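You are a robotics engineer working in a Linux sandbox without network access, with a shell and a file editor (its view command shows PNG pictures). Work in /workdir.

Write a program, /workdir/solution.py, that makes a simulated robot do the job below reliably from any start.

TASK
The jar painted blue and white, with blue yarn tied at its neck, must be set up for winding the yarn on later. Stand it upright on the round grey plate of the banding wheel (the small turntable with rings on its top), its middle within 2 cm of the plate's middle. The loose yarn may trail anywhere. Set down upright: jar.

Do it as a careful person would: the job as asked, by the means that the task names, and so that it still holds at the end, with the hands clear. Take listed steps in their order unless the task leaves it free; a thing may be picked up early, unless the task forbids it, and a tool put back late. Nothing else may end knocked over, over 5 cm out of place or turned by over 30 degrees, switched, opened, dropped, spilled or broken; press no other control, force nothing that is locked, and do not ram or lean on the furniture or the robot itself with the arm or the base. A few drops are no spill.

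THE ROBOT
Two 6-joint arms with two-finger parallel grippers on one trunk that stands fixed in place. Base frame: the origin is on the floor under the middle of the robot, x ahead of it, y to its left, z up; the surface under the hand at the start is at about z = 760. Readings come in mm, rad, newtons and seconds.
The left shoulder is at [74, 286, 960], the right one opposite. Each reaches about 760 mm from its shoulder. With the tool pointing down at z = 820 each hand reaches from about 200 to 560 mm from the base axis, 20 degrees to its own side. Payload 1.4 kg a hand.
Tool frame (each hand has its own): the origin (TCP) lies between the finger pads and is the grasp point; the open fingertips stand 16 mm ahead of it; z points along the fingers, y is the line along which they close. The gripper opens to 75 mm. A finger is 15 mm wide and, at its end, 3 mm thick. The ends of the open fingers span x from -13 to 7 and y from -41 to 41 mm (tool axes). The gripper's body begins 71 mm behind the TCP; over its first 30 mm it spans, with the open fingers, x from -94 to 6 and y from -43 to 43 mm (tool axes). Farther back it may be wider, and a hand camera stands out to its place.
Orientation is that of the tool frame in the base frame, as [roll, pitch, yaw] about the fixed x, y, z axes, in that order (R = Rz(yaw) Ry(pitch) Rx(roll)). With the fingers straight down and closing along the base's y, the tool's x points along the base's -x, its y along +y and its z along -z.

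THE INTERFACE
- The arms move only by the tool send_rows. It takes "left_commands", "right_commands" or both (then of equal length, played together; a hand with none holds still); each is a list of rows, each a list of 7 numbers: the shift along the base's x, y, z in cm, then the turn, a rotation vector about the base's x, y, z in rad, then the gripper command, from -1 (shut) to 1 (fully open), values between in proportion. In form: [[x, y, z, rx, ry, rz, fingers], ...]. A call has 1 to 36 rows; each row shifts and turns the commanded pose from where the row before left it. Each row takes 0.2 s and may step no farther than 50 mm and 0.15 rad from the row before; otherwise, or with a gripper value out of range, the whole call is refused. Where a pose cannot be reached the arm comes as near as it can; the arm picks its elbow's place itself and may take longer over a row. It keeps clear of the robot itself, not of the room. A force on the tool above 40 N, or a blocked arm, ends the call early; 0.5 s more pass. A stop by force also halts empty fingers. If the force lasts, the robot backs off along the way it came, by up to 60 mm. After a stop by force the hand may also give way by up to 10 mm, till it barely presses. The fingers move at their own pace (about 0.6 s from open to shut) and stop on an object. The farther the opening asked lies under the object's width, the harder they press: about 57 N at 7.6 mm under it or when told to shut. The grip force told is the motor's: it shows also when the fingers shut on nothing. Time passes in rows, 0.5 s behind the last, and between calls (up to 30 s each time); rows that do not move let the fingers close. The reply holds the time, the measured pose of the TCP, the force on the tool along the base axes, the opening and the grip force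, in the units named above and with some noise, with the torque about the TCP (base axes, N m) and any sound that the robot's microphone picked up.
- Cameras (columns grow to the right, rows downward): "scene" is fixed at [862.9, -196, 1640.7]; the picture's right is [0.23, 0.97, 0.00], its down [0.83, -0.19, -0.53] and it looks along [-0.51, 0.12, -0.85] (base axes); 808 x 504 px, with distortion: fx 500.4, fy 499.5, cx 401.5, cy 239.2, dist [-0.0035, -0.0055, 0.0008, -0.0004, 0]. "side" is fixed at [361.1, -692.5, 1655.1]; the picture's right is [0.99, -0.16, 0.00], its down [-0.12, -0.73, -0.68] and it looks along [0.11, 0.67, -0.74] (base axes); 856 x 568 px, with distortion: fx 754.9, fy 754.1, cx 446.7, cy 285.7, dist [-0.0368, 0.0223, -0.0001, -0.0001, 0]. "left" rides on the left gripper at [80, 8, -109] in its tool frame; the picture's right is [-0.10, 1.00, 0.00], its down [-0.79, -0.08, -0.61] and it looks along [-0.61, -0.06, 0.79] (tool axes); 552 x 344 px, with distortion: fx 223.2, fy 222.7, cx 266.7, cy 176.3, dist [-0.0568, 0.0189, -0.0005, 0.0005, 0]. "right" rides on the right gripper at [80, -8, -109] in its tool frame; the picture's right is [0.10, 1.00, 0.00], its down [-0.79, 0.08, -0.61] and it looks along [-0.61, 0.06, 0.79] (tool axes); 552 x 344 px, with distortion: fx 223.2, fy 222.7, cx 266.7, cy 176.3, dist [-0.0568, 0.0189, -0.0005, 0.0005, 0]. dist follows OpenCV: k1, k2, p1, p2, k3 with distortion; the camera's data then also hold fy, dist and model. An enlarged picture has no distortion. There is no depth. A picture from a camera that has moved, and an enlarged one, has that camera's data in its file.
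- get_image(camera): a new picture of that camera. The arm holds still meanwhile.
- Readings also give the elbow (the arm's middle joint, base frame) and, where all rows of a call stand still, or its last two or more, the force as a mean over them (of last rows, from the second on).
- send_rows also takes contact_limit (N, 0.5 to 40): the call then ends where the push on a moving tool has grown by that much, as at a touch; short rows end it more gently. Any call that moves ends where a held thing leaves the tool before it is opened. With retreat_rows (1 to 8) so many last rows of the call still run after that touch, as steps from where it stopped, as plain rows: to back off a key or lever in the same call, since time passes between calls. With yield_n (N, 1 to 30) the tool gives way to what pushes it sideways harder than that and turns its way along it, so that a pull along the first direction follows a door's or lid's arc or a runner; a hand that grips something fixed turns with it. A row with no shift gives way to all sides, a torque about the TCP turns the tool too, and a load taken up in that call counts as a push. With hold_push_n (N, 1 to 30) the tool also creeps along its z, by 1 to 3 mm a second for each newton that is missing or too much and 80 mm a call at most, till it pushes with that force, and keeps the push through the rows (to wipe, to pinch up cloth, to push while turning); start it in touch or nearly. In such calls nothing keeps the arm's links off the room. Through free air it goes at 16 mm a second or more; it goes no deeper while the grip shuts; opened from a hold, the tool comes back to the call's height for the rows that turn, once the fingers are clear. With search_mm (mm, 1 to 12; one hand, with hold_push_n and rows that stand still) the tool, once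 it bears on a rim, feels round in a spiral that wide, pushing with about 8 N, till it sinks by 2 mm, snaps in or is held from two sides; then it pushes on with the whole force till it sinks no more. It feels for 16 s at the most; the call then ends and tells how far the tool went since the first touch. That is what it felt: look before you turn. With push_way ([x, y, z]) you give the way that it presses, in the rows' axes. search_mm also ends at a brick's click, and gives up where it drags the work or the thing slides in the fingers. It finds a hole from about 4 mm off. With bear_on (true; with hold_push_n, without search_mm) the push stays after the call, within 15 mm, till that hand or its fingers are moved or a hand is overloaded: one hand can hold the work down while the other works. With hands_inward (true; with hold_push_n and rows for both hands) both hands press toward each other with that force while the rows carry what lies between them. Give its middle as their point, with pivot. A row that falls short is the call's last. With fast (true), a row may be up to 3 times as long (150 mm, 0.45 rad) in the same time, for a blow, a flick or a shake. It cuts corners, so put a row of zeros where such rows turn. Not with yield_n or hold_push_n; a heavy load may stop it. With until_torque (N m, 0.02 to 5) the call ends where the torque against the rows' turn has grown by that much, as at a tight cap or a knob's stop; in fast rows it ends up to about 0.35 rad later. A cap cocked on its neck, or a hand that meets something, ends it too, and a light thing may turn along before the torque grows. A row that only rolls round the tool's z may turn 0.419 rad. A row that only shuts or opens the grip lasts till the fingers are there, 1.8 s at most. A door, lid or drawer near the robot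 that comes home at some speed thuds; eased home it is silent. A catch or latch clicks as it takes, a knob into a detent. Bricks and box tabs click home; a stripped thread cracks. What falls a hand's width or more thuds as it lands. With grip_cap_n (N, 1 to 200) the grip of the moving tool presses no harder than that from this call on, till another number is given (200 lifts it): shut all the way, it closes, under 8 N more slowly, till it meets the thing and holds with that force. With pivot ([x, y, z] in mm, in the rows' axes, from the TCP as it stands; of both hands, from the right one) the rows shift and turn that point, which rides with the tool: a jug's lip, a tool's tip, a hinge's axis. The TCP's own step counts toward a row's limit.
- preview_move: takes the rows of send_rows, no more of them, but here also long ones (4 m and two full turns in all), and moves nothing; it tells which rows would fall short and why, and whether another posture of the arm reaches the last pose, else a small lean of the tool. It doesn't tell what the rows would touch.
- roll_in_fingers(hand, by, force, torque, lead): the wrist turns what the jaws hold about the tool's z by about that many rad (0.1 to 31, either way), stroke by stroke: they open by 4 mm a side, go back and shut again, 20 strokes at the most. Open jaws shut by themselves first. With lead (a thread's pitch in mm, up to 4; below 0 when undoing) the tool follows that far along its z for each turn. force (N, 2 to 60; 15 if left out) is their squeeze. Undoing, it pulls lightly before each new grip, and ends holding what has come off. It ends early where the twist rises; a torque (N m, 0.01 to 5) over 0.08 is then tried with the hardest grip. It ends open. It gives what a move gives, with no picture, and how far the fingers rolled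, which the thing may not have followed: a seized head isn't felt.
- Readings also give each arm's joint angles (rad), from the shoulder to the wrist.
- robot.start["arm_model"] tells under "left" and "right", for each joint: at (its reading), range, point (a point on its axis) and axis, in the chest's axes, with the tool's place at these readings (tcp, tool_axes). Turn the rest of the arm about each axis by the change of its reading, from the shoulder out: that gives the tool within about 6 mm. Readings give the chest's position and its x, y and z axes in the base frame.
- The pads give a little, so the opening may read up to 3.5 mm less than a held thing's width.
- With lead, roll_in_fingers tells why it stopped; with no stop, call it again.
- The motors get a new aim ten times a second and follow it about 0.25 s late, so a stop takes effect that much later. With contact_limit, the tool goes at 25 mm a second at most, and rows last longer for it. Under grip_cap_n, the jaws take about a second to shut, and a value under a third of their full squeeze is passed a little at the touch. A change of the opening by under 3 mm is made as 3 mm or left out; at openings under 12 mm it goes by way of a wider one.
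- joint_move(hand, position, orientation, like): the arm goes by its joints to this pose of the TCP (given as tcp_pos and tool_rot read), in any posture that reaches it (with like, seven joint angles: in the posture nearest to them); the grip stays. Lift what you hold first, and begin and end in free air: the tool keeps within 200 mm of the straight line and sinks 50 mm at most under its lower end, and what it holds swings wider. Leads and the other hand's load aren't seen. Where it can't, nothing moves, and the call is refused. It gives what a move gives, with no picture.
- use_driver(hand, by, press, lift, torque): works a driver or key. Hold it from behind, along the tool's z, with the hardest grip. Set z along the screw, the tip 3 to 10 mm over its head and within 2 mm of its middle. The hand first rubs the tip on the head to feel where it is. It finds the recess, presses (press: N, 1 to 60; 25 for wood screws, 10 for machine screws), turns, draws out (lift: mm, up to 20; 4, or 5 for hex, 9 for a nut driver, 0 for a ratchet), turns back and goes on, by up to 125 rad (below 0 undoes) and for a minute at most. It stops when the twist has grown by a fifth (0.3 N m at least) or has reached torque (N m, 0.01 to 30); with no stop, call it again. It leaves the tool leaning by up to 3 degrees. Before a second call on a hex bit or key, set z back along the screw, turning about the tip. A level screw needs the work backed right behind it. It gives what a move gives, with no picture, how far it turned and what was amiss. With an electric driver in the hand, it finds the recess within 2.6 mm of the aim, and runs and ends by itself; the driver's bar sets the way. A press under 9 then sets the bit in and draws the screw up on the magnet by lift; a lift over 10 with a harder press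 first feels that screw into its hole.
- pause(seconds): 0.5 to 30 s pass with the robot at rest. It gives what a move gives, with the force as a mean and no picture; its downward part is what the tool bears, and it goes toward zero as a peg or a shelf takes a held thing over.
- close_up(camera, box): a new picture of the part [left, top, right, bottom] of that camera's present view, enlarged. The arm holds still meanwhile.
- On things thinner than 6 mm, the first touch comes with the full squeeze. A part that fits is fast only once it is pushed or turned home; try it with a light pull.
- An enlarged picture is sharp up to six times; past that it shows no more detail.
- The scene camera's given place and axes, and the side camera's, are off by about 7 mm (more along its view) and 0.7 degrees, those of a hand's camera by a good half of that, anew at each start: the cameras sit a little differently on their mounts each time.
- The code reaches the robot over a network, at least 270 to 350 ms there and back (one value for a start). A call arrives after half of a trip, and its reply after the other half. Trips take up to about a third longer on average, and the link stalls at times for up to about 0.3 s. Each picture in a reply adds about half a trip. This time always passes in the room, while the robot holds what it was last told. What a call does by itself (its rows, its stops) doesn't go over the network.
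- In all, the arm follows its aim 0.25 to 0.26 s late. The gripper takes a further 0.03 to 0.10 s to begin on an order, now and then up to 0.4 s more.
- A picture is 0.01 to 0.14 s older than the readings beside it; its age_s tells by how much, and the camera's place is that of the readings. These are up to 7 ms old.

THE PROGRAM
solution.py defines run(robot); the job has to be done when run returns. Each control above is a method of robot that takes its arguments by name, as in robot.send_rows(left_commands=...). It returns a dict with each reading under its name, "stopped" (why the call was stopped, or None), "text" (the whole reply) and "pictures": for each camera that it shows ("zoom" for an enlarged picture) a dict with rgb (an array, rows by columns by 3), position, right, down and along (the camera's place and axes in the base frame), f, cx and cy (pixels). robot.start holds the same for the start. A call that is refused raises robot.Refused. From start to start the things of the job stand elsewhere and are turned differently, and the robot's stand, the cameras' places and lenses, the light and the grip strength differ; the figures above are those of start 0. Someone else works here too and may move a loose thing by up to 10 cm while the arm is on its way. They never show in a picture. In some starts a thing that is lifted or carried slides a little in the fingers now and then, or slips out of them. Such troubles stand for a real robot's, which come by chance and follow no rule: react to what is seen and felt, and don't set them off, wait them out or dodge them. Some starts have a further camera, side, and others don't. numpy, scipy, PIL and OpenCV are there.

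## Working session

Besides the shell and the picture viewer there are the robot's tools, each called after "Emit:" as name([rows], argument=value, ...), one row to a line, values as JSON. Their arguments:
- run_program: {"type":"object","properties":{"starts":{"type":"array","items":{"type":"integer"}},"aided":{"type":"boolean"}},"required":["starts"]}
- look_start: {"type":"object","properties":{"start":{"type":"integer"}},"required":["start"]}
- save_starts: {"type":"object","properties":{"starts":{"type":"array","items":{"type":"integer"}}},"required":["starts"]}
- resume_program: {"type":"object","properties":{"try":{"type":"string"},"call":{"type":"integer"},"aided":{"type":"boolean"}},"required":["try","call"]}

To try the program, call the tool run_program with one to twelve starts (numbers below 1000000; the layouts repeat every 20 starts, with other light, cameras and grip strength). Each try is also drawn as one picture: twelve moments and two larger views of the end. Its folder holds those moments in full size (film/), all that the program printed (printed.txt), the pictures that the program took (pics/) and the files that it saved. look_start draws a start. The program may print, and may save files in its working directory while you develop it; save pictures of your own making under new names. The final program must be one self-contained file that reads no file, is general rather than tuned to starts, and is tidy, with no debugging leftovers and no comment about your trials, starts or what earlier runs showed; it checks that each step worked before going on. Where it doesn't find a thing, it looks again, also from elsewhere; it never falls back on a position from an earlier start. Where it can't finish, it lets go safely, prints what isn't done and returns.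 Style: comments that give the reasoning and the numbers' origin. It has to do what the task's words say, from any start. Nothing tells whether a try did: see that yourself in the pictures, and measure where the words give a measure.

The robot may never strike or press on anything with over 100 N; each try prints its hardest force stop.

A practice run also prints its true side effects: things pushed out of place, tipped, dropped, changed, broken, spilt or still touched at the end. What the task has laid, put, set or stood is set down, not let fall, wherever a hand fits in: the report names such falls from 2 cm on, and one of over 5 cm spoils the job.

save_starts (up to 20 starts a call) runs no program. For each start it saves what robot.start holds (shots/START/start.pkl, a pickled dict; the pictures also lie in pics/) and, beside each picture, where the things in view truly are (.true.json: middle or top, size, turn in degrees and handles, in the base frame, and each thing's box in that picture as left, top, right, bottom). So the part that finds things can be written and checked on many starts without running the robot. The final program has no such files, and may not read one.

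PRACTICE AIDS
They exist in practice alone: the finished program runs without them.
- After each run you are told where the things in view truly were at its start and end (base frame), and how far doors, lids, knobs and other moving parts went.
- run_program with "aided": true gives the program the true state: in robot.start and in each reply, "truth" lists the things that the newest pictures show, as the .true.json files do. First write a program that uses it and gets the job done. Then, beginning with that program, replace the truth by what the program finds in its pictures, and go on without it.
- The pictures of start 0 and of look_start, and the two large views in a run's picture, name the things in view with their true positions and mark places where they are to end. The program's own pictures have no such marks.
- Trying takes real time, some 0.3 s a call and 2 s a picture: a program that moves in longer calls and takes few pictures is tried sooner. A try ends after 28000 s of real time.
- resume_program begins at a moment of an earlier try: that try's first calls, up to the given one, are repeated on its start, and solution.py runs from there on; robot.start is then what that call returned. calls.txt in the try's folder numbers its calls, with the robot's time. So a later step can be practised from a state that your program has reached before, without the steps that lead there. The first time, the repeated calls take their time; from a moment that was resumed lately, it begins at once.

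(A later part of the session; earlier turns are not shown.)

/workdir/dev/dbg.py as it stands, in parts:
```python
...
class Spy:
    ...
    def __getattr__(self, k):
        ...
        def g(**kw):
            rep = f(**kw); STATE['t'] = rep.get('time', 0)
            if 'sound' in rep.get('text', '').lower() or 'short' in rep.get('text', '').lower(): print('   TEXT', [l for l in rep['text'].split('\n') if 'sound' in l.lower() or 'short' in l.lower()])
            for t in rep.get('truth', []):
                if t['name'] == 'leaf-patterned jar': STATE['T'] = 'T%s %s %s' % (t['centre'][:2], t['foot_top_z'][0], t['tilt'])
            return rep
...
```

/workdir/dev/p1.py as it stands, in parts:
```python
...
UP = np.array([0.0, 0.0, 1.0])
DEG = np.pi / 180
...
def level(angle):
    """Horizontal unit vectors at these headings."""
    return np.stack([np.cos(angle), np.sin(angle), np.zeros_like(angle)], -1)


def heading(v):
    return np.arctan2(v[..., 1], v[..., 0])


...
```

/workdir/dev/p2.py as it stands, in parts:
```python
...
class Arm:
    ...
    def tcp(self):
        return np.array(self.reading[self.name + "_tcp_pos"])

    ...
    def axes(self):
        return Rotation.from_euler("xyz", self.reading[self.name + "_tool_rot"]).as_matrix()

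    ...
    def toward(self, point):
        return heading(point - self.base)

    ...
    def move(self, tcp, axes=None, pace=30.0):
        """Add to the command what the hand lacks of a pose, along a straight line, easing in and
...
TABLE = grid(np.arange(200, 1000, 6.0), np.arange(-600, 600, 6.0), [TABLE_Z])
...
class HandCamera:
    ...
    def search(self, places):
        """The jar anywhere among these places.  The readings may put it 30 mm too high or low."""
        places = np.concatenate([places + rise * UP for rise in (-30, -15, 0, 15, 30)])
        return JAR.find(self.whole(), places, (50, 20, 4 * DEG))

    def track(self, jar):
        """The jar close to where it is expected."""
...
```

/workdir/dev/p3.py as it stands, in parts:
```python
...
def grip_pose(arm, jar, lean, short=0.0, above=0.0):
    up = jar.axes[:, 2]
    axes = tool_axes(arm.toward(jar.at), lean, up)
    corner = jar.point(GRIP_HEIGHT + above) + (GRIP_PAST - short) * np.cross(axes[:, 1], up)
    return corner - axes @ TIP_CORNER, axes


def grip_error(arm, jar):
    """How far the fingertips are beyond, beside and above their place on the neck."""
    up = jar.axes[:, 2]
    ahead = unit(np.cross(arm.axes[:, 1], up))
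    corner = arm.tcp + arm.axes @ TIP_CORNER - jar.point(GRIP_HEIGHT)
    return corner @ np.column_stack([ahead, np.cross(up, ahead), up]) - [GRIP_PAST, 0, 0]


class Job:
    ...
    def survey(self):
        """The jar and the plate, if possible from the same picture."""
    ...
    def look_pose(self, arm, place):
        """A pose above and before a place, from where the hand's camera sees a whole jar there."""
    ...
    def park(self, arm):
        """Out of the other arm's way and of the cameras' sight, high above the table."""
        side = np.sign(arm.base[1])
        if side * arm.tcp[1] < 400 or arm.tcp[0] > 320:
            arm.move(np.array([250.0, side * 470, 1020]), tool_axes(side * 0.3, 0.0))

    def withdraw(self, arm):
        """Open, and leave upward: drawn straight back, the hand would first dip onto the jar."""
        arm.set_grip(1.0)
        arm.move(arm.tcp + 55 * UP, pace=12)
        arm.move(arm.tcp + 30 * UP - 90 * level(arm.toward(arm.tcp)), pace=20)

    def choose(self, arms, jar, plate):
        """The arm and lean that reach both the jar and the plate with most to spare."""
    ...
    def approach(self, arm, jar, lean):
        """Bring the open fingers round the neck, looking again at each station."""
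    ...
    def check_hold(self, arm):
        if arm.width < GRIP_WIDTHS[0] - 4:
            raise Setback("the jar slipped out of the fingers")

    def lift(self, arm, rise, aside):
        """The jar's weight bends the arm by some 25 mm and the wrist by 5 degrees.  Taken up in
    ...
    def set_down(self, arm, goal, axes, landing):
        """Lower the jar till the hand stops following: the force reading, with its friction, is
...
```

Emit:
run_program(starts=[9,1,5], aided=true)

```text
start 9: the program ran to its end; ended at 69 s after 43 calls; force stops 0; side effects: jar tipped; jar was dropped, not set down; leaf-patterned jar was let fall 9 cm into its place; picture: runs/014_start9/film.png
truly, at the start (base frame, mm): leaf-patterned jar middle [622.0, -56.0, 827.0], turned -149.0 degrees; banding wheel top [445.0, 49.0, 820.0], turned -135.0 degrees; glue gun switch middle [255.0, -650.0, 854.0], slid to 0.0 (shut 0.0, open 13.0); pearl flower middle [252.0, -462.0, 762.0], turned -84.0 degrees; pearl flower middle [267.0, -476.0, 762.0], turned 1.0 degrees; pearl flower middle [265.0, -449.0, 762.0], turned -101.0 degrees; pearl flower middle [279.0, -463.0, 762.0], turned -16.0 degrees; pearl flower middle [240.0, -474.0, 762.0], turned -67.0 degrees; pearl flower middle [254.0, -489.0, 762.0], turned 18.0 degrees; pearl flower middle [278.0, -436.0, 762.0], turned -118.0 degrees; pearl flower middle [281.0, -490.0, 762.0], turned 86.0 degrees; pearl flower middle [292.0, -450.0, 762.0], turned -33.0 degrees; pearl flower middle [293.0, -477.0, 762.0], turned 69.0 degrees; backing card middle [279.0, -463.0, 760.0], turned -135.0 degrees; pearl flower middle [268.0, -503.0, 762.0], turned 103.0 degrees; pearl flower middle [306.0, -465.0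, 762.0], turned 52.0 degrees
truly, at the end (base frame, mm): leaf-patterned jar middle [587.0, 82.0, 801.0], turned 168.0 degrees; banding wheel top [445.0, 50.0, 820.0], turned -127.0 degrees; banding wheel head middle [445.0, 50.0, 814.0], turned to 8.5 degrees (shut 0.0, open 360.0); banding wheel middle [445.0, 50.0, 781.0], turned -135.0 degrees; length of yarn middle [669.0, 110.0, 759.0]
truly, parts that move: glue gun switch slides from 0 (shut) to 13 (open) mm: 0 at the start, 0 to 0 on the way, 0 at the end; banding wheel head turns from 0 (shut) to 360 (open) degrees: -0 at the start, -0 to 8.5 on the way, 8.5 at the end; white tea light button slides from 0 (shut) to 2 (open) mm: -0 at the start, -0 to -0 on the way, -0 at the end
SETBACK the right arm stopped: stopped in row 10 (right hand): the held thing left the tool; the commanded pose is now the measured one 59.2
not found

start 1: the program ran to its end; ended at 179 s after 113 calls; force stops 0; side effects: none; picture: runs/014_start1/film.png
truly, at the start (base frame, mm): leaf-patterned jar middle [763.0, -89.0, 827.0], turned 55.0 degrees; banding wheel top [516.0, 191.0, 820.0], turned -135.0 degrees; glue gun switch middle [326.0, -508.0, 854.0], slid to 0.0 (shut 0.0, open 13.0); hot-melt rod in the glue gun middle [355.0, -558.0, 856.0], slid to 0.0 (shut 0.0, open 46.0); glue gun middle [323.0, -504.0, 808.0], turned 120.0 degrees; glue gun trigger middle [328.0, -511.0, 793.0], turned to -0.0 degrees (shut 0.0, open 22.0); wooden star middle [214.0, -379.0, 762.0], turned -110.0 degrees; pearl flower middle [339.0, -361.0, 762.0], turned 103.0 degrees; wooden heart middle [176.0, -410.0, 762.0], turned -85.0 degrees; wooden heart middle [247.0, -339.0, 762.0], turned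 -135.0 degrees; pearl flower middle [325.0, -347.0, 762.0], turned 18.0 degrees; pearl flower middle [310.0, -333.0, 762.0], turned -67.0 degrees; pearl flower middle [351.0, -349.0, 762.0], turned 86.0 degrees; glitter foam strip middle [390.0, -418.0, 761.0], turned -132.0 degrees; pearl flower middle [337.0, -334.0, 762.0], turned 1.0 degrees; pearl flower middle [323.0, -320.0, 762.0], turned -84.0 degrees
truly, at the end (base frame, mm): leaf-patterned jar middle [521.0, 190.0, 888.0], turned 92.0 degrees; banding wheel top [516.0, 191.0, 820.0], turned -132.0 degrees; banding wheel head middle [516.0, 191.0, 814.0], turned to 2.9 degrees (shut 0.0, open 360.0); banding wheel middle [516.0, 191.0, 781.0], turned -135.0 degrees; length of yarn middle [586.0, 20.0, 776.0]
truly, parts that move: glue gun switch slides from 0 (shut) to 13 (open) mm: 0 at the start, 0 to 0 on the way, 0 at the end; hot-melt rod in the glue gun slides from 0 (shut) to 46 (open) mm: 0 at the start, 0 to 0 on the way, 0 at the end; glue gun trigger turns from 0 (shut) to 22 (open) degrees: -0 at the start, -0 to -0 on the way, -0 at the end; yellow tea light button slides from 0 (shut) to 2 (open) mm: -0 at the start, -0 to -0 on the way, -0 at the end; white tea light button slides from 0 (shut) to 2 (open) mm: -0 at the start, -0 to -0 on the way, -0 at the end; pink tea light button slides from 0 (shut) to 2 (open) mm: -0 at the start, -0 to -0 on the way, -0 at the end; banding wheel head turns from 0 (shut) to 360 (open) degrees: -0 at the start, -0 to 4.7 on the way, 2.9 at the end; top left trimmings cabinet drawer slides from 0 (shut) to 117 (open) mm: 0 at the start, 0 to 0 on the way, 0 at the end
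SETBACK the right arm stopped: stopped in row 6 (right hand): the held thing left the tool; the commanded pose is now the measured one 84.5
done 4.02554452656642

start 5: the program ran to its end; ended at 79 s after 55 calls; force stops 0; side effects: none; picture: runs/014_start5/film.png
truly, at the start (base frame, mm): leaf-patterned jar middle [539.0, -59.0, 827.0], turned 77.0 degrees; banding wheel top [445.0, 50.0, 820.0], turned -135.0 degrees; banding wheel head middle [445.0, 50.0, 814.0], turned to -0.0 degrees (shut 0.0, open 360.0); banding wheel middle [445.0, 50.0, 781.0], turned -135.0 degrees; pearl flower middle [291.0, -424.0, 762.0], turned -135.0 degrees; pearl flower middle [278.0, -436.0, 762.0], turned -118.0 degrees; pearl flower middle [305.0, -438.0, 762.0], turned -50.0 degrees; pearl flower middle [292.0, -450.0, 762.0], turned -33.0 degrees; pearl flower middle [265.0, -449.0, 762.0], turned -101.0 degrees; pearl flower middle [319.0, -452.0, 762.0], turned 35.0 degrees; length of yarn middle [621.0, -199.0, 767.0]; pearl flower middle [279.0, -463.0, 762.0], turned -16.0 degrees; pearl flower middle [306.0, -465.0, 762.0], turned 52.0 degrees; pearl flower middle [253.0, -462.0, 762.0], turned -84.0 degrees; backing card middle [279.0, -463.0, 760.0], turned -135.0 degrees; pearl flower middle [294.0, -477.0, 762.0], turned 69.0 degrees
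truly, at the end (base frame, mm): leaf-patterned jar middle [446.0, 52.0, 888.0], turned 86.0 degrees; banding wheel top [445.0, 50.0, 820.0], turned -136.0 degrees; banding wheel head middle [445.0, 50.0, 814.0], turned to -0.9 degrees (shut 0.0, open 360.0); banding wheel middle [445.0, 50.0, 781.0], turned -135.0 degrees; length of yarn middle [586.0, -163.0, 776.0]
truly, parts that move: banding wheel head turns from 0 (shut) to 360 (open) degrees: -0 at the start, -0.9 to 4.6 on the way, -0.9 at the end
done 2.9624946938026593
```

```bash
cd /workdir; for s in 9 1 5; do echo == $s; cut -c1-190 runs/014_start$s/trace.txt | grep -v survey | head -62; done
```

```text
== 9
  0.0 far <[624.5 -49.  755.7] t[ 1.6 -2. ] s0.79> [-3.2  4.1  6. ] 0.9 T[622.0, -56.0] 760.0 0
  0.0 far <[621.6 -50.6 758.4] t[ 1.4 -1.9] s0.74> T[622.0, -56.0] 760.0 0
  0.0 plan right 62.5 
  0.0 approach 90 <[621.5 -49.9 759.3] t[ 1.1 -2.6] s0.74> [-84.1   2.5  30.8] T[622.0, -56.0] 760.0 0
  0.0 approach 45 <[621.2 -49.7 759.6] t[ 1.  -2.9] s0.71> [-46.6  -0.6  14. ] T[622.0, -56.0] 760.0 0
  0.0 approach 18 <[621.3 -51.  759.7] t[ 0.7 -2.5] s0.63> [-15.8   0.4   7.2] T[622.0, -56.0] 760.0 0
  0.0 approach 0 <[620.3 -49.8 759.4] t[ 0.7 -2.7] s0.57> [ 2.2 -0.8  2.3] T[622.0, -56.0] 760.0 0
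  0.0 approach 90 <[622.1 -49.4 759.7] t[ 0.7 -3. ] s0.78> [-91.2   1.8  36.9] T[622.0, -56.0] 760.0 0
  0.0 approach 45 <[621.9 -50.5 760. ] t[ 0.5 -2.8] s0.65> [-46.4  -0.   12.8] T[622.0, -56.0] 760.0 0
  0.0 approach 18 <[621.4 -50.7 759.6] t[ 0.3 -2.6] s0.60> [-16.7  -0.9   7.7] T[622.0, -56.0] 760.0 0
  0.0 approach 0 <[620.7 -48.6 760. ] t[ 0.4 -2.9] s0.56> [ 0.2 -2.   0.2] T[622.0, -56.0] 760.0 0
  0.0 closed 66.0 <[621.5 -49.2 760.7] t[ 0.3 -2.5] s0.56> [0.9 0.1 2. ] T[622.0, -55.0] 760.0 1
 51.0 lift [ 0.3 -3.2  0.6] 66.0 T[621.0, -56.0] 760.0 1
 52.6 lift [ 0.5 -5.3  1.2] 66.0 T[620.0, -59.0] 760.0 2
 54.3 lift [ 2.4 -4.1  4.5] 66.0 T[623.0, -58.0] 763.0 1
 55.9 lift [ 5.3 -4.1  8.8] 66.0 T[626.0, -58.0] 767.0 1
SETBACK the right arm stopped: stopped in row 10 (right hand): the held thing left the tool; the commanded pose is now the measured one 59.2
not found
== 1
  0.0 far <[776.7 -83.2 770.6] t[-1.2  1. ] s0.90> [0.  2.4 1.1] 0.8 T[763.0, -89.0] 760.0 0
  0.0 far <[772.8 -84.2 773.7] t[-1.7  1.1] s0.81> T[763.0, -89.0] 760.0 0
  0.0 plan right 80.0 
  0.0 approach 90 <[764.6 -87.1 775.1] t[-2.6  0.3] s0.69> [-78.    0.3  24.5] T[763.0, -89.0] 760.0 0
  0.0 approach 45 <[763.9 -87.7 774.5] t[-3.5 -0.1] s0.67> [-42.3   2.   19. ] T[763.0, -89.0] 760.0 0
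  0.0 approach 18 <[765.2 -87.1 773.8] t[-4.1 -0.5] s0.59> [-17.2   1.6   9.5] T[763.0, -89.0] 760.0 0
  0.0 approach 0 <[765.3 -87.7 772.8] t[-4.1 -0.7] s0.47> [0.2 1.1 2.4] T[763.0, -89.0] 760.0 0
  0.0 approach 90 <[765.9 -90.4 776. ] t[-4.2 -0.4] s0.58> [-87.    1.2  40.8] T[763.0, -89.0] 760.0 0
  0.0 approach 45 <[765.4 -88.9 775.1] t[-4.3 -0.5] s0.61> [-48.   -1.   15.5] T[763.0, -89.0] 760.0 0
  0.0 approach 18 <[765.5 -86.7 773.8] t[-4.3 -0.8] s0.53> [-18.9  -1.4   8.3] T[763.0, -89.0] 760.0 0
  0.0 approach 0 <[765.5 -84.4 773. ] t[-4.3 -0.9] s0.47> [ 1.2 -2.   2.3] T[764.0, -89.0] 760.0 0
  0.0 approach 90 <[765.7 -87.4 776.1] t[-4.4 -0.2] s0.58> [-88.   -0.2  40.3] T[763.0, -89.0] 760.0 0
  0.0 approach 45 <[765.6 -86.1 775.2] t[-4.4 -0.5] s0.56> [-47.   -0.7  15.9] T[763.0, -89.0] 760.0 0
  0.0 approach 18 <[765.5 -84.5 773.7] t[-4.4 -1. ] s0.47> [-17.   -0.8  10.4] T[763.0, -89.0] 760.0 0
  0.0 approach 0 <[764.7 -84.1 773.2] t[-4.  -0.7] s0.43> [ 0.1 -0.5 -0. ] T[763.0, -89.0] 760.0 0
  0.0 closed 68.2 <[764.  -85.7 773.1] t[-3.4 -0.6] s0.45> [0.1 0.8 0.3] T[764.0, -89.0] 760.0 0
 73.8 lift [ 1.7 -2.9  0.9] 68.2 T[764.0, -89.0] 760.0 0
 75.5 lift [ 2.4 -3.8  2.3] 68.0 T[764.0, -90.0] 760.0 1
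 77.2 lift [ 2.8 -4.6  2.9] 68.0 T[764.0, -90.0] 760.0 1
 78.8 lift [ 2.9 -4.5  3.7] 68.0 T[764.0, -90.0] 760.0 1
 80.5 lift [ 2.4 -5.6  4.7] 68.0 T[763.0, -91.0] 760.0 1
 82.2 lift [ 3.1 -5.7 11.4] 68.0 T[765.0, -91.0] 767.0 1
SETBACK the right arm stopped: stopped in row 6 (right hand): the held thing left the tool; the commanded pose is now the measured one 84.5
  0.0 far <[774.8 -86.9 770.9] t[-1.2  0.9] s0.86> [0.8 2.4 0.3] 0.8 T[762.0, -91.0] 760.0 0
  0.0 far <[771.1 -87.9 774. ] t[-1.6  0.9] s0.81> T[762.0, -91.0] 760.0 0
  0.0 plan right 77.5 
  0.0 approach 90 <[761.5 -90.8 774.2] t[-1.6  0.8] s0.59> [-81.   -1.   26.8] T[762.0, -91.0] 760.0 0
  0.0 approach 45 <[761.9 -89.8 772.8] t[-2.3  0.3] s0.56> [-43.9  -0.2  17.8] T[762.0, -91.0] 760.0 0
  0.0 approach 18 <[762.2 -88.7 772.4] t[-3.2 -0.1] s0.55> [-16.5  -0.6   7.8] T[762.0, -91.0] 760.0 0
  0.0 approach 0 <[762.3 -88.  771.8] t[-3.6 -0.7] s0.43> [1.6 0.7 0.8] T[762.0, -91.0] 760.0 0
  0.0 closed 68.1 <[763.3 -87.8 772.3] t[-4.1 -1.2] s0.42> [2.1 0.9 1. ] T[762.0, -91.0] 760.0 0
120.1 lift [ 0.8 -2.   0.1] 68.1 T[762.0, -91.0] 760.0 0
121.7 lift [ 1.2 -3.6  1.7] 68.1 T[761.0, -93.0] 760.0 1
123.4 lift [ 1.7 -4.7  1.7] 68.1 T[761.0, -93.0] 760.0 1
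125.1 lift [ 2.3 -5.6  2.4] 68.1 T[762.0, -95.0] 760.0 1
126.8 lift [ 3.6 -6.   6.6] 68.1 T[764.0, -95.0] 764.0 0
128.5 lift [ 4.9 -6.3 10.5] 68.1 T[766.0, -95.0] 767.0 1
  0.0 lifted 68.1 <[775.4 -92.1 864.5] t[-5.5 -1. ] s0.43> [1.8 1.5 0.6] T[772.0, -94.0] 848.0 2
  0.0 plate <[503.2 189.5 829.5] t[0.6 0.3] s0.95> T[772.0, -94.0] 848.0 2
  0.0 carried 66.1 <[502.6 192.1 854.4] t[-2.8 -3.8] s0.63> [1.2 0.2 3.5] T[501.0, 183.0] 836.0 2
  0.0 centre scene <[490.1 181.7 849.6] t[ 2.2 -2.1] s0.61> <[503.  189.6 829.1] t[0.5 0.2] s0.44> [-12.9  -8.   20.5] 24.5 T[501.0, 183.0] 836.0 2
  0.0 centre side <[507.3 190.4 843.9] t[ 0.5 -2.5] s0.65> <[524.2 195.4 822.7] t[-0.1  0. ] s0.43> [-16.9  -5.   21.2] 24.5 T[501.0, 183.0] 836.0 2
  0.0 centre side <[520.  198.4 846.8] t[ 0.5 -2.5] s0.59> <[524.2 195.5 822.9] t[-0.1 -0.1] s0.42> [-4.3  2.9 23.9] 26.4 T[514.0, 191.0] 838.0 2
156.3 down [ 0.   0.5 20.9] 66.1 -0.9 T[518.0, 188.0] 832.0 2
157.8 down [ 2.1  0.8 19.9] 66.1 -0.6 T[521.0, 189.0] 832.0 3
159.5 down [ 0.2 -0.4 14.1] 66.1 -0.9 T[519.0, 187.0] 825.0 3
161.0 down [-0.2 -0.5 10.3] 66.1 -1.1 T[519.0, 187.0] 822.0 3
162.5 down [-0.5 -0.3  7.9] 66.1 -0.6 T[519.0, 187.0] 820.0 3
164.0 down [1.  0.9 7.8] 66.1 0.2 T[521.0, 189.0] 820.0 3
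165.7 down [0.8 1.3 7.6] 66.1 -0.7 T[522.0, 189.0] 820.0 3
167.4 down [1.  0.9 7.4] 66.1 0.4 T[522.0, 189.0] 820.0 3
168.7 rest [1.4 0.9 7.9] T[521.0, 189.0] 820.0 3
done 4.02554452656642
== 5
  0.0 far <[544.2 -67.5 753.6] t[1.5 1.1] s0.84> [ 1.7 -0.4 -2.7] 0.8 T[539.0, -59.0] 760.0 0
  0.0 far <[541.9 -68.  756.1] t[1.3 0.9] s0.74> T[539.0, -59.0] 760.0 0
  0.0 plan right 62.5 
  0.0 approach 90 <[540.5 -60.3 756.7] t[ 1.4 -0.4] s0.73> [-89.4  -3.9  32.5] T[539.0, -59.0] 760.0 0
  0.0 approach 45 <[539.4 -58.9 757.7] t[ 1.2 -0.3] s0.81> [-49.8  -2.8   9.1] T[539.0, -59.0] 760.0 0
  0.0 approach 18 <[537.4 -55.3 758.1] t[ 1.5 -0.3] s0.78> [-17.5  -5.4   7.2] T[539.0, -59.0] 760.0 0
  0.0 approach 0 <[537.2 -54.4 757.5] t[ 1.3 -0.5] s0.61> [ 0.1 -1.   0.2] T[539.0, -59.0] 760.0 0
  0.0 closed 67.8 <[538.5 -55.  757.9] t[ 1.6 -1.1] s0.57> [1.  1.3 2.3] T[540.0, -61.0] 760.0 1
 31.6 lift [ 0.8 -2.   0.5] 67.8 T[539.0, -61.0] 760.0 1
 33.2 lift [ 0.4 -5.5  2.1] 67.8 T[536.0, -65.0] 760.0 3
 34.8 lift [ 0.3 -6.6  5.5] 67.8 T[536.0, -66.0] 763.0 2
 36.5 lift [ 2.6 -5.9 14. ] 67.8 T[541.0, -66.0] 772.0 1
  0.0 lifted 67.8 <[545.6 -59.4 842.2] t[ 1.4 -1.3] s0.64> [1.5 1.8 1.8] T[546.0, -64.0] 842.0 1
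  0.0 plate <[443.   53.8 826.2] t[-0.  -0.2] s0.89> T[546.0, -63.0] 843.0 1
  0.0 carried 66.7 <[441.4  52.9 845.7] t[ 1.2 -1.4] s0.69> [4.1 1.2 3.3] T[442.0, 48.0] 845.0 1
  0.0 centre scene <[443.1  46.1 851.8] t[ 1.6 -0.4] s0.54> <[446.6  49.1 826.6] t[ 0.2 -0.3] s0.53> [-3.5 -3.  25.2] 28.9 T[442.0, 48.0] 845.0 1
 51.8 down [-3.2 -2.  29.2] 66.7 -0.9 T[443.0, 49.0] 846.0 1
 53.4 down [-0.9 -0.7 23.6] 66.7 -3.7 T[445.0, 50.0] 840.0 1
 55.0 down [ 0.6  0.4 21.2] 66.7 -1.6 T[446.0, 51.0] 838.0 1
 56.5 down [ 2.6  1.9 22.2] 66.7 -0.1 T[449.0, 54.0] 839.0 1
 58.1 down [ 0.9  0.3 16. ] 66.7 0.2 T[446.0, 52.0] 833.0 1
 59.8 down [-1.  -0.4 11.4] 66.7 0.2 T[445.0, 51.0] 828.0 1
 61.4 down [-0.8  0.2  5.7] 66.7 0.5 T[444.0, 51.0] 822.0 1
 62.9 down [0.6 1.1 2.7] 66.7 -0.4 T[447.0, 52.0] 820.0 1
 64.5 down [1.2 1.3 3. ] 66.7 1.6 T[448.0, 53.0] 820.0 1
 66.2 down [2.1 0.9 2.7] 66.7 0.7 T[448.0, 54.0] 820.0 1
 67.8 down [1.1 1.9 2.5] 66.7 1.8 T[448.0, 54.0] 820.0 1
 69.0 rest [0.7 0.8 2.8] T[447.0, 52.0] 820.0 1
done 2.9624946938026593
```

View /workdir/runs/014_start9/film.png

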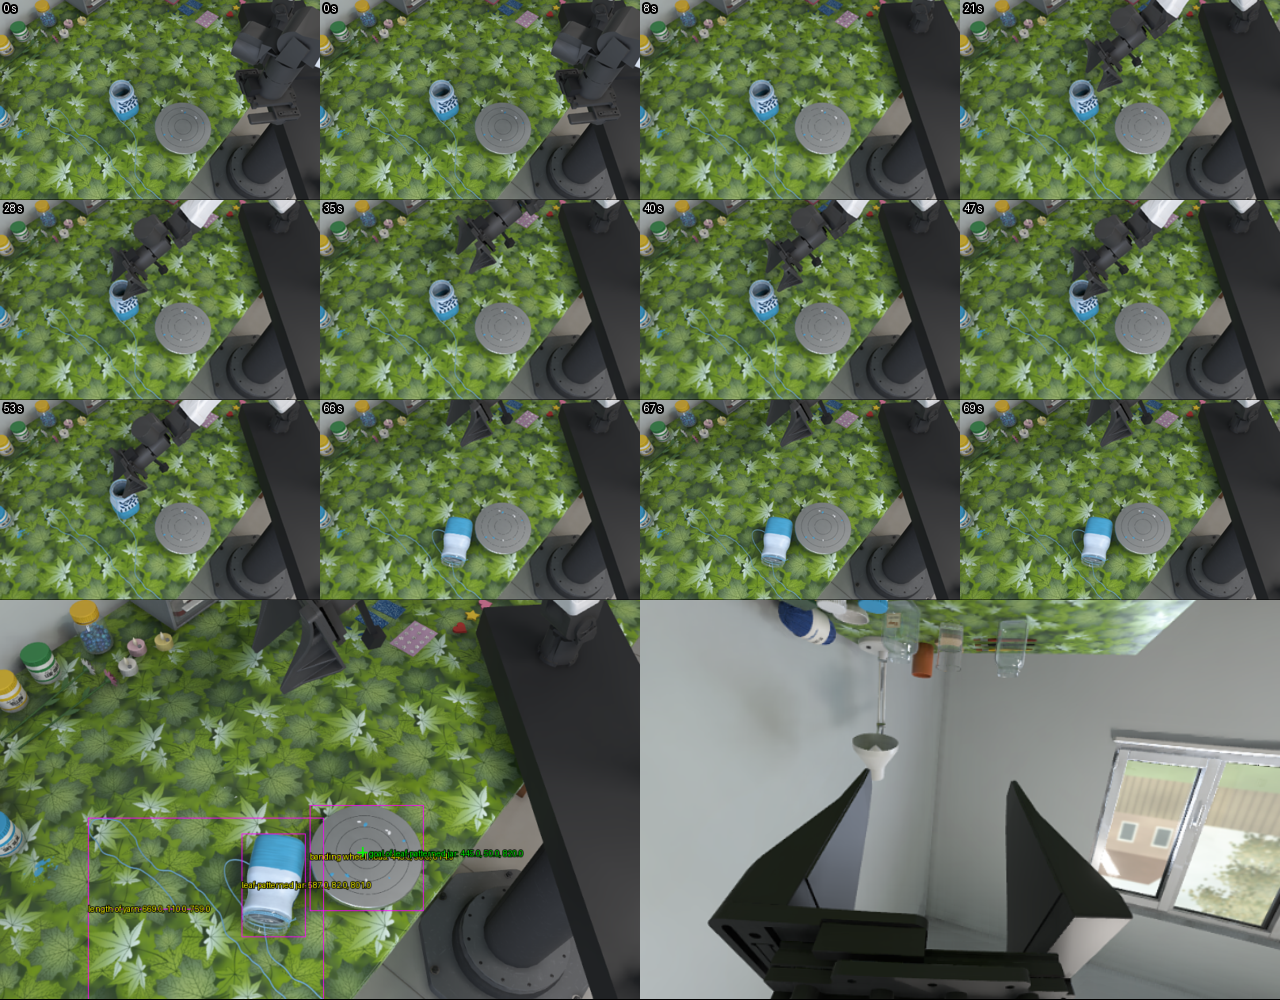

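```bash
cd /workdir; sed -i "s/STATE\['t'\] = rep.get('time', 0)/STATE['t'] = rep.get('time', STATE.get('t', 0))/" dev/dbg.py
cat > dev/x1.py <<'E'

def run(robot):
    global GRIP_HEIGHT, GRIP_PAST
    job = Job(robot)
    jar, plate = job.survey()
    arm, _ = job.choose(job.arms, jar, plate)
    job.park(job.arms[arm is job.arms[0]])
    cam = job.hand_cameras[arm]
    for h, past, cap, deeper in CONFIGS:
        GRIP_HEIGHT, GRIP_PAST = h, past
        ws = []
        try:
            arm.move(*job.look_pose(arm, jar.at))
            near = TABLE[np.linalg.norm((TABLE - jar.at)[:, :2], axis=1) < 100]
            jar = cam.track(cam.search(near))
            if jar.support < 0.4: print('lost'); return
            _, lean = job.choose([arm], jar, plate)
            jar = job.approach(arm, jar, lean)
            if deeper:
                p, A = grip_pose(arm, jar, lean, -3, -deeper)
                for _ in range(5):
                    arm.move(p, A, 6)
                    if arm.tcp[2] < p[2] + 2: break
            arm.grip = -1; arm.reading = robot.send_rows(**{arm.name + '_commands': [[0] * 6 + [-1]] * 5}, grip_cap_n=cap)
            jar = cam.track(jar); e = grip_error(arm, jar) + [past, 0, h]
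            ws.append(arm.width)
            p0, A = arm.tcp, arm.axes
            away = level(heading(jar.at - plate.at))
            job.lift(arm, 16, 0 * away)
            ws.append(arm.width)
            side = np.cross(UP, away); side = side if side @ level(arm.toward(jar.at)) < 0 else -side
            for k in range(6):
                arm.move(p0 + 16 * UP + 70 * side * (k % 2 == 0), A, 20); ws.append(arm.width); job.check_hold(arm)
            job.set_down(arm, p0, A, p0[2])
            ws.append(arm.width)
        except Setback as s:
            ws.append(str(s)[-90:-40])
        print('cfg', h, past, cap, deeper, 'yaw %.0f' % ((heading(jar.axes[:, 0]) - arm.toward(jar.at)) / DEG % 90), 'got', e, ws)
        job.withdraw(arm)
CONFIGS = [(123, 8, 200, 0), (123, 6, 200, 14), (127, 8, 200, 0), (120, 8, 200, 0), (123, 8, 20, 0), (123, 16, 200, 0), (123, 6, 200, 20), (127, 8, 20, 0)]
E
cat dev/p1.py dev/p2.py dev/p3.py dev/x1.py dev/dbg.py > solution.py; python -c "import solution"
```

```text
(no output)
```

Emit:
run_program(starts=[9,18,11,6], aided=true)

```text
start 9: the program ran to its end; ended at 468 s after 279 calls; force stops 0; side effects: none; picture: runs/015_start9/film.png
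truly, at the start (base frame, mm): leaf-patterned jar middle [622.0, -56.0, 827.0], turned -149.0 degrees; banding wheel top [445.0, 49.0, 820.0], turned -135.0 degrees; glue gun switch middle [255.0, -650.0, 854.0], slid to 0.0 (shut 0.0, open 13.0); pearl flower middle [252.0, -462.0, 762.0], turned -84.0 degrees; pearl flower middle [267.0, -476.0, 762.0], turned 1.0 degrees; pearl flower middle [265.0, -449.0, 762.0], turned -101.0 degrees; pearl flower middle [279.0, -463.0, 762.0], turned -16.0 degrees; pearl flower middle [240.0, -474.0, 762.0], turned -67.0 degrees; pearl flower middle [254.0, -489.0, 762.0], turned 18.0 degrees; pearl flower middle [278.0, -436.0, 762.0], turned -118.0 degrees; pearl flower middle [281.0, -490.0, 762.0], turned 86.0 degrees; pearl flower middle [292.0, -450.0, 762.0], turned -33.0 degrees; pearl flower middle [293.0, -477.0, 762.0], turned 69.0 degrees; backing card middle [279.0, -463.0, 760.0], turned -135.0 degrees; pearl flower middle [268.0, -503.0, 762.0], turned 103.0 degrees; pearl flower middle [306.0, -465.0, 762.0], turned 52.0 degrees
truly, at the end (base frame, mm): leaf-patterned jar middle [525.0, -151.0, 827.0], turned -134.0 degrees; banding wheel top [445.0, 49.0, 820.0], turned -135.0 degrees; banding wheel head middle [445.0, 49.0, 814.0], turned to -0.0 degrees (shut 0.0, open 360.0); banding wheel middle [445.0, 49.0, 781.0], turned -135.0 degrees; pearl flower middle [291.0, -424.0, 762.0], turned -135.0 degrees; pearl flower middle [305.0, -438.0, 762.0], turned -50.0 degrees; pearl flower middle [319.0, -452.0, 762.0], turned 35.0 degrees; pearl flower middle [278.0, -436.0, 762.0], turned -118.0 degrees; pearl flower middle [292.0, -450.0, 762.0], turned -33.0 degrees; spare foam leaf middle [387.0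, -484.0, 761.0], turned 15.0 degrees; pearl flower middle [306.0, -465.0, 762.0], turned 52.0 degrees; length of yarn middle [644.0, 82.0, 765.0]; pearl flower middle [265.0, -449.0, 762.0], turned -101.0 degrees; spare foam leaf middle [412.0, -504.0, 761.0], turned -40.0 degrees; pearl flower middle [279.0, -463.0, 762.0], turned -16.0 degrees; backing card middle [279.0, -463.0, 760.0], turned -135.0 degrees
truly, parts that move: glue gun switch slides from 0 (shut) to 13 (open) mm: 0 at the start, 0 to 0 on the way, 0 at the end; banding wheel head turns from 0 (shut) to 360 (open) degrees: -0 at the start, -0 to -0 on the way, -0 at the end; white tea light button slides from 0 (shut) to 2 (open) mm: -0 at the start, -0 to -0 on the way, -0 at the end; yellow tea light button slides from 0 (shut) to 2 (open) mm: -0 at the start, -0 to -0 on the way, -0 at the end
cfg 123 8 200 0 yaw 7 got [ 10.5   0.6 123.7] [66.2, 66.2, 66.2, 66.2, 66.2, 66.2, 66.2, 66.2, 66.2]
cfg 123 6 200 14 yaw 10 got [  6.3  -0.2 106.7] [73.2, 73.2, 73.2, 73.2, 73.2, 73.2, 73.2, 73.2, 73.2]
cfg 127 8 200 0 yaw 10 got [  8.   -1.3 127.7] [63.8, 63.8, 63.8, 63.8, 63.8, 63.4, 63.4, 63.4, 63.4]
cfg 120 8 200 0 yaw 9 got [  9.4  -0.9 121.1] [68.2, 68.2, 'w 7 (right hand): the held thing left the tool; th']
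cfg 123 8 20 0 yaw 17 got [  9.8   0.2 121.8] [68.5, 68.5, 68.5, 68.5, 'w 5 (right hand): the held thing left the tool; th']
cfg 123 16 200 0 yaw 20 got [ 19.4  -0.6 122.8] [64.2, 64.2, 63.1, 62.7, 62.7, 62.7, 62.7, 62.1, 62.1]
cfg 123 6 200 20 yaw 27 got [ 15.4   0.1 111.6] [74.4, 74.4, 74.4, 74.4, 74.4, 74.4, 74.4, 74.2, 74.2]
cfg 127 8 20 0 yaw 26 got [ 10.    0.3 129. ] [63.8, 63.8, 63.8, 63.8, 'w 7 (right hand): the held thing left the tool; th']

start 18: the program ran to its end; ended at 468 s after 264 calls; force stops 0; side effects: leaf-patterned jar was let fall 2 cm into its place; picture: runs/015_start18/film.png
truly, at the start (base frame, mm): leaf-patterned jar middle [672.0, -75.0, 827.0], turned 179.0 degrees; banding wheel top [445.0, 49.0, 820.0], turned -135.0 degrees; glue gun switch middle [255.0, -650.0, 854.0], slid to 0.0 (shut 0.0, open 13.0); pearl flower middle [252.0, -462.0, 762.0], turned -84.0 degrees; pearl flower middle [265.0, -449.0, 762.0], turned -101.0 degrees; pearl flower middle [267.0, -476.0, 762.0], turned 1.0 degrees; pearl flower middle [279.0, -463.0, 762.0], turned -16.0 degrees; pearl flower middle [240.0, -474.0, 762.0], turned -67.0 degrees; pearl flower middle [254.0, -489.0, 762.0], turned 18.0 degrees; pearl flower middle [278.0, -436.0, 762.0], turned -118.0 degrees; pearl flower middle [292.0, -450.0, 762.0], turned -33.0 degrees; pearl flower middle [281.0, -490.0, 762.0], turned 86.0 degrees; backing card middle [279.0, -463.0, 760.0], turned -135.0 degrees; pearl flower middle [293.0, -477.0, 762.0], turned 69.0 degrees; pearl flower middle [268.0, -503.0, 762.0], turned 103.0 degrees; pearl flower middle [306.0, -465.0, 762.0], turned 52.0 degrees
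truly, at the end (base frame, mm): leaf-patterned jar middle [624.0, -160.0, 827.0], turned 174.0 degrees; banding wheel top [445.0, 49.0, 820.0], turned -135.0 degrees; banding wheel head middle [445.0, 49.0, 814.0], turned to -0.0 degrees (shut 0.0, open 360.0); banding wheel middle [445.0, 49.0, 781.0], turned -135.0 degrees; length of yarn middle [781.0, 17.0, 768.0]; spare foam leaf middle [387.0, -484.0, 761.0], turned 15.0 degrees; pearl flower middle [291.0, -424.0, 762.0], turned -135.0 degrees; pearl flower middle [305.0, -438.0, 762.0], turned -50.0 degrees; pearl flower middle [319.0, -452.0, 762.0], turned 35.0 degrees; spare foam leaf middle [412.0, -504.0, 761.0], turned -40.0 degrees; spare foam leaf middle [437.0, -525.0, 761.0], turned -95.0 degrees; pearl flower middle [278.0, -436.0, 762.0], turned -118.0 degrees; pearl flower middle [292.0, -450.0, 762.0], turned -33.0 degrees; pearl flower middle [306.0, -465.0, 762.0], turned 52.0 degrees
truly, parts that move: glue gun switch slides from 0 (shut) to 13 (open) mm: 0 at the start, 0 to 0 on the way, 0 at the end; banding wheel head turns from 0 (shut) to 360 (open) degrees: -0 at the start, -0 to -0 on the way, -0 at the end; yellow tea light button slides from 0 (shut) to 2 (open) mm: -0 at the start, -0 to -0 on the way, -0 at the end; pink tea light button slides from 0 (shut) to 2 (open) mm: -0 at the start, -0 to -0 on the way, -0 at the end; white tea light button slides from 0 (shut) to 2 (open) mm: -0 at the start, -0 to -0 on the way, -0 at the end
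cfg 123 8 200 0 yaw 69 got [  8.8  -0.2 122.3] [67.6, 67.6, 67.6, 67.6, 67.6, 67.6, 67.6, 67.6, 67.6]
cfg 123 6 200 14 yaw 71 got [  9.    0.3 107.1] [74.2, 74.2, 74.0, 74.0, 74.0, 74.0, 74.0, 74.0, 73.6]
cfg 127 8 200 0 yaw 71 got [ 10.4   0.5 128.1] [63.2, 63.2, 62.8, 62.8, 62.8, 62.6, 62.6, 62.6, 62.6]
cfg 120 8 200 0 yaw 67 got [  9.3   0.5 121. ] [68.2, 68.2, 68.2, 68.2, 68.2, 68.2, 68.2, 68.2, 68.2]
cfg 123 8 20 0 yaw 67 got [  9.2  -0.  124.9] [67.2, 'w 4 (right hand): the held thing left the tool; th']
cfg 123 16 200 0 yaw 69 got [ 19.4  -0.2 124. ] [64.0, 64.0, 'w 7 (right hand): the held thing left the tool; th']
cfg 123 6 200 20 yaw 66 got [ 15.1  -0.5 110.7] [73.6, 'w 3 (right hand): the held thing left the tool; th']
cfg 127 8 20 0 yaw 66 got [  9.5   1.3 128.7] [63.2, 63.2, 'w 7 (right hand): the held thing left the tool; th']

start 11: the program ran to its end; ended at 539 s after 319 calls; force stops 0; side effects: none; picture: runs/015_start11/film.png
truly, at the start (base frame, mm): leaf-patterned jar middle [656.0, -58.0, 827.0], turned 42.0 degrees; banding wheel top [410.0, 14.0, 820.0], turned -135.0 degrees; banding wheel head middle [410.0, 14.0, 814.0], turned to -0.0 degrees (shut 0.0, open 360.0); banding wheel middle [410.0, 14.0, 781.0], turned -135.0 degrees; pearl flower middle [255.0, -459.0, 762.0], turned -135.0 degrees; pearl flower middle [269.0, -473.0, 762.0], turned -50.0 degrees; pearl flower middle [243.0, -472.0, 762.0], turned -118.0 degrees; pearl flower middle [284.0, -487.0, 762.0], turned 35.0 degrees; pearl flower middle [257.0, -486.0, 762.0], turned -33.0 degrees; pearl flower middle [230.0, -484.0, 762.0], turned -101.0 degrees; pearl flower middle [271.0, -500.0, 762.0], turned 52.0 degrees; length of yarn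 middle [641.0, -219.0, 767.0]; pearl flower middle [244.0, -498.0, 762.0], turned -16.0 degrees; backing card middle [244.0, -498.0, 760.0], turned -135.0 degrees; pearl flower middle [217.0, -497.0, 762.0], turned -84.0 degrees; pearl flower middle [258.0, -513.0, 762.0], turned 69.0 degrees
truly, at the end (base frame, mm): leaf-patterned jar middle [677.0, -49.0, 827.0], turned 43.0 degrees; banding wheel top [410.0, 14.0, 820.0], turned -135.0 degrees; length of yarn middle [644.0, -218.0, 767.0]; banding wheel head middle [410.0, 14.0, 814.0], turned to -0.0 degrees (shut 0.0, open 360.0); banding wheel middle [410.0, 14.0, 781.0], turned -135.0 degrees; blue paint pot lid middle [990.0, -78.0, 818.0], turned -125.0 degrees; blue paint pot middle [990.0, -78.0, 790.0], turned -125.0 degrees
truly, parts that move: banding wheel head turns from 0 (shut) to 360 (open) degrees: -0 at the start, -0 to -0 on the way, -0 at the end; white tea light button slides from 0 (shut) to 2 (open) mm: -0 at the start, -0 to -0 on the way, -0 at the end; pink tea light button slides from 0 (shut) to 2 (open) mm: -0 at the start, -0 to -0 on the way, -0 at the end
cfg 123 8 200 0 yaw 19 got [  9.6  -0.7 123.7] [66.3, 66.1, 66.1, 65.5, 65.5, 65.5, 65.4, 65.4, 65.4]
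cfg 123 6 200 14 yaw 17 got [  8.4  -0.8 106.7] [73.5, 73.5, 73.5, 73.5, 73.5, 73.5, 73.5, 73.5, 73.5]
cfg 127 8 200 0 yaw 17 got [ 10.7  -1.4 129.5] [63.1, 63.1, 63.1, 63.1, 63.1, 63.1, 63.1, 63.1, 63.1]
cfg 120 8 200 0 yaw 18 got [  8.6  -1.1 121.2] [68.0, 68.0, 68.0, 68.0, 68.0, 68.0, 68.0, 68.0, 68.0]
cfg 123 8 20 0 yaw 18 got [ 10.   -0.7 124.2] [66.6, 65.2, 65.2, 65.2, 65.2, 65.2, 65.0, 65.0, 63.8]
cfg 123 16 200 0 yaw 19 got [ 15.9  -0.7 124. ] [65.0, 65.0, 65.0, 65.0, 65.0, 65.0, 65.0, 65.0, 64.8]
cfg 123 6 200 20 yaw 19 got [  8.1  -0.7 101.1] [73.6, 73.6, 73.6, 73.6, 73.6, 73.6, 73.6, 73.6, 73.6]
cfg 127 8 20 0 yaw 20 got [  9.3  -0.4 126.8] [65.2, 65.2, 65.2, 65.2, 65.2, 65.2, 65.2, 65.2, 65.2]

start 6: the program ran to its end; ended at 487 s after 289 calls; force stops 0; side effects: none; picture: runs/015_start6/film.png
truly, at the start (base frame, mm): leaf-patterned jar middle [672.0, 13.0, 827.0], turned 16.0 degrees; banding wheel top [481.0, 85.0, 820.0], turned -135.0 degrees; banding wheel head middle [481.0, 85.0, 814.0], turned to -0.0 degrees (shut 0.0, open 360.0); banding wheel middle [481.0, 85.0, 781.0], turned -135.0 degrees; pearl flower middle [326.0, -388.0, 762.0], turned -135.0 degrees; pearl flower middle [313.0, -401.0, 762.0], turned -118.0 degrees; length of yarn middle [572.0, -56.0, 768.0]; pearl flower middle [340.0, -402.0, 762.0], turned -50.0 degrees; pearl flower middle [301.0, -414.0, 762.0], turned -101.0 degrees; pearl flower middle [327.0, -415.0, 762.0], turned -33.0 degrees; pearl flower middle [288.0, -426.0, 762.0], turned -84.0 degrees; pearl flower middle [354.0, -416.0, 762.0], turned 35.0 degrees; pearl flower middle [315.0, -428.0, 762.0], turned -16.0 degrees; backing card middle [315.0, -428.0, 760.0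], turned -135.0 degrees; pearl flower middle [275.0, -439.0, 762.0], turned -67.0 degrees; pearl flower middle [342.0, -429.0, 762.0], turned 52.0 degrees
truly, at the end (base frame, mm): leaf-patterned jar middle [672.0, 13.0, 827.0], turned 7.0 degrees; banding wheel top [481.0, 85.0, 820.0], turned -135.0 degrees; glue gun switch middle [291.0, -614.0, 854.0], slid to 0.0 (shut 0.0, open 13.0); banding wheel head middle [481.0, 85.0, 814.0], turned to -0.0 degrees (shut 0.0, open 360.0); glue gun middle [288.0, -610.0, 808.0], turned 120.0 degrees; hot-melt rod in the glue gun middle [319.0, -664.0, 856.0], slid to 0.0 (shut 0.0, open 46.0); wooden heart middle [212.0, -445.0, 762.0], turned -135.0 degrees; pearl flower middle [275.0, -439.0, 762.0], turned -67.0 degrees; pearl flower middle [289.0, -453.0, 762.0], turned 18.0 degrees; pearl flower middle [303.0, -467.0, 762.0], turned 103.0 degrees; pearl flower middle [288.0, -426.0, 762.0], turned -84.0 degrees; pearl flower middle [302.0, -441.0, 762.0], turned 1.0 degrees; wooden star middle [179.0, -485.0, 762.0], turned -110.0 degrees; length of yarn middle [566.0, -51.0, 768.0]; pearl flower middle [301.0, -414.0, 762.0], turned -101.0 degrees; pearl flower middle [315.0, -428.0, 762.0], turned -16.0 degrees
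truly, parts that move: banding wheel head turns from 0 (shut) to 360 (open) degrees: -0 at the start, -0 to -0 on the way, -0 at the end; glue gun switch slides from 0 (shut) to 13 (open) mm: 0 at the start, 0 to 0 on the way, 0 at the end; hot-melt rod in the glue gun slides from 0 (shut) to 46 (open) mm: 0 at the start, 0 to 0 on the way, 0 at the end
cfg 123 8 200 0 yaw 40 got [  8.5   1.1 123.8] [67.2, 67.2, 67.2, 67.2, 67.2, 63.0, 63.0, 63.0, 63.0]
cfg 123 6 200 14 yaw 37 got [ 13.9  -0.  113. ] [74.5, 'ow 4 (left hand): the held thing left the tool; th']
cfg 127 8 200 0 yaw 31 got [ 10.   -0.3 128.8] [63.3, 63.3, 63.3, 63.3, 63.3, 63.3, 63.3, 63.3, 63.3]
cfg 120 8 200 0 yaw 33 got [  7.6   0.7 118.7] [71.0, 71.0, 71.0, 71.0, 71.0, 71.0, 71.0, 71.0, 71.0]
cfg 123 8 20 0 yaw 31 got [ 13.8   0.5 125.6] [65.5, 65.1, 65.1, 64.0, 64.0, 64.0, 64.0, 64.0, 64.0]
cfg 123 16 200 0 yaw 34 got [ 17.7   0.7 122.3] [64.8, 64.8, 64.8, 64.8, 64.8, 64.8, 64.8, 64.8, 64.8]
cfg 123 6 200 20 yaw 31 got [ 10.7  -0.6 109. ] [74.5, 74.5, 74.5, 74.5, 74.5, 74.5, 74.5, 74.5, 74.2]
cfg 127 8 20 0 yaw 31 got [ 11.2  -0.1 129. ] [64.0, 'ow 4 (left hand): the held thing left the tool; th']
```

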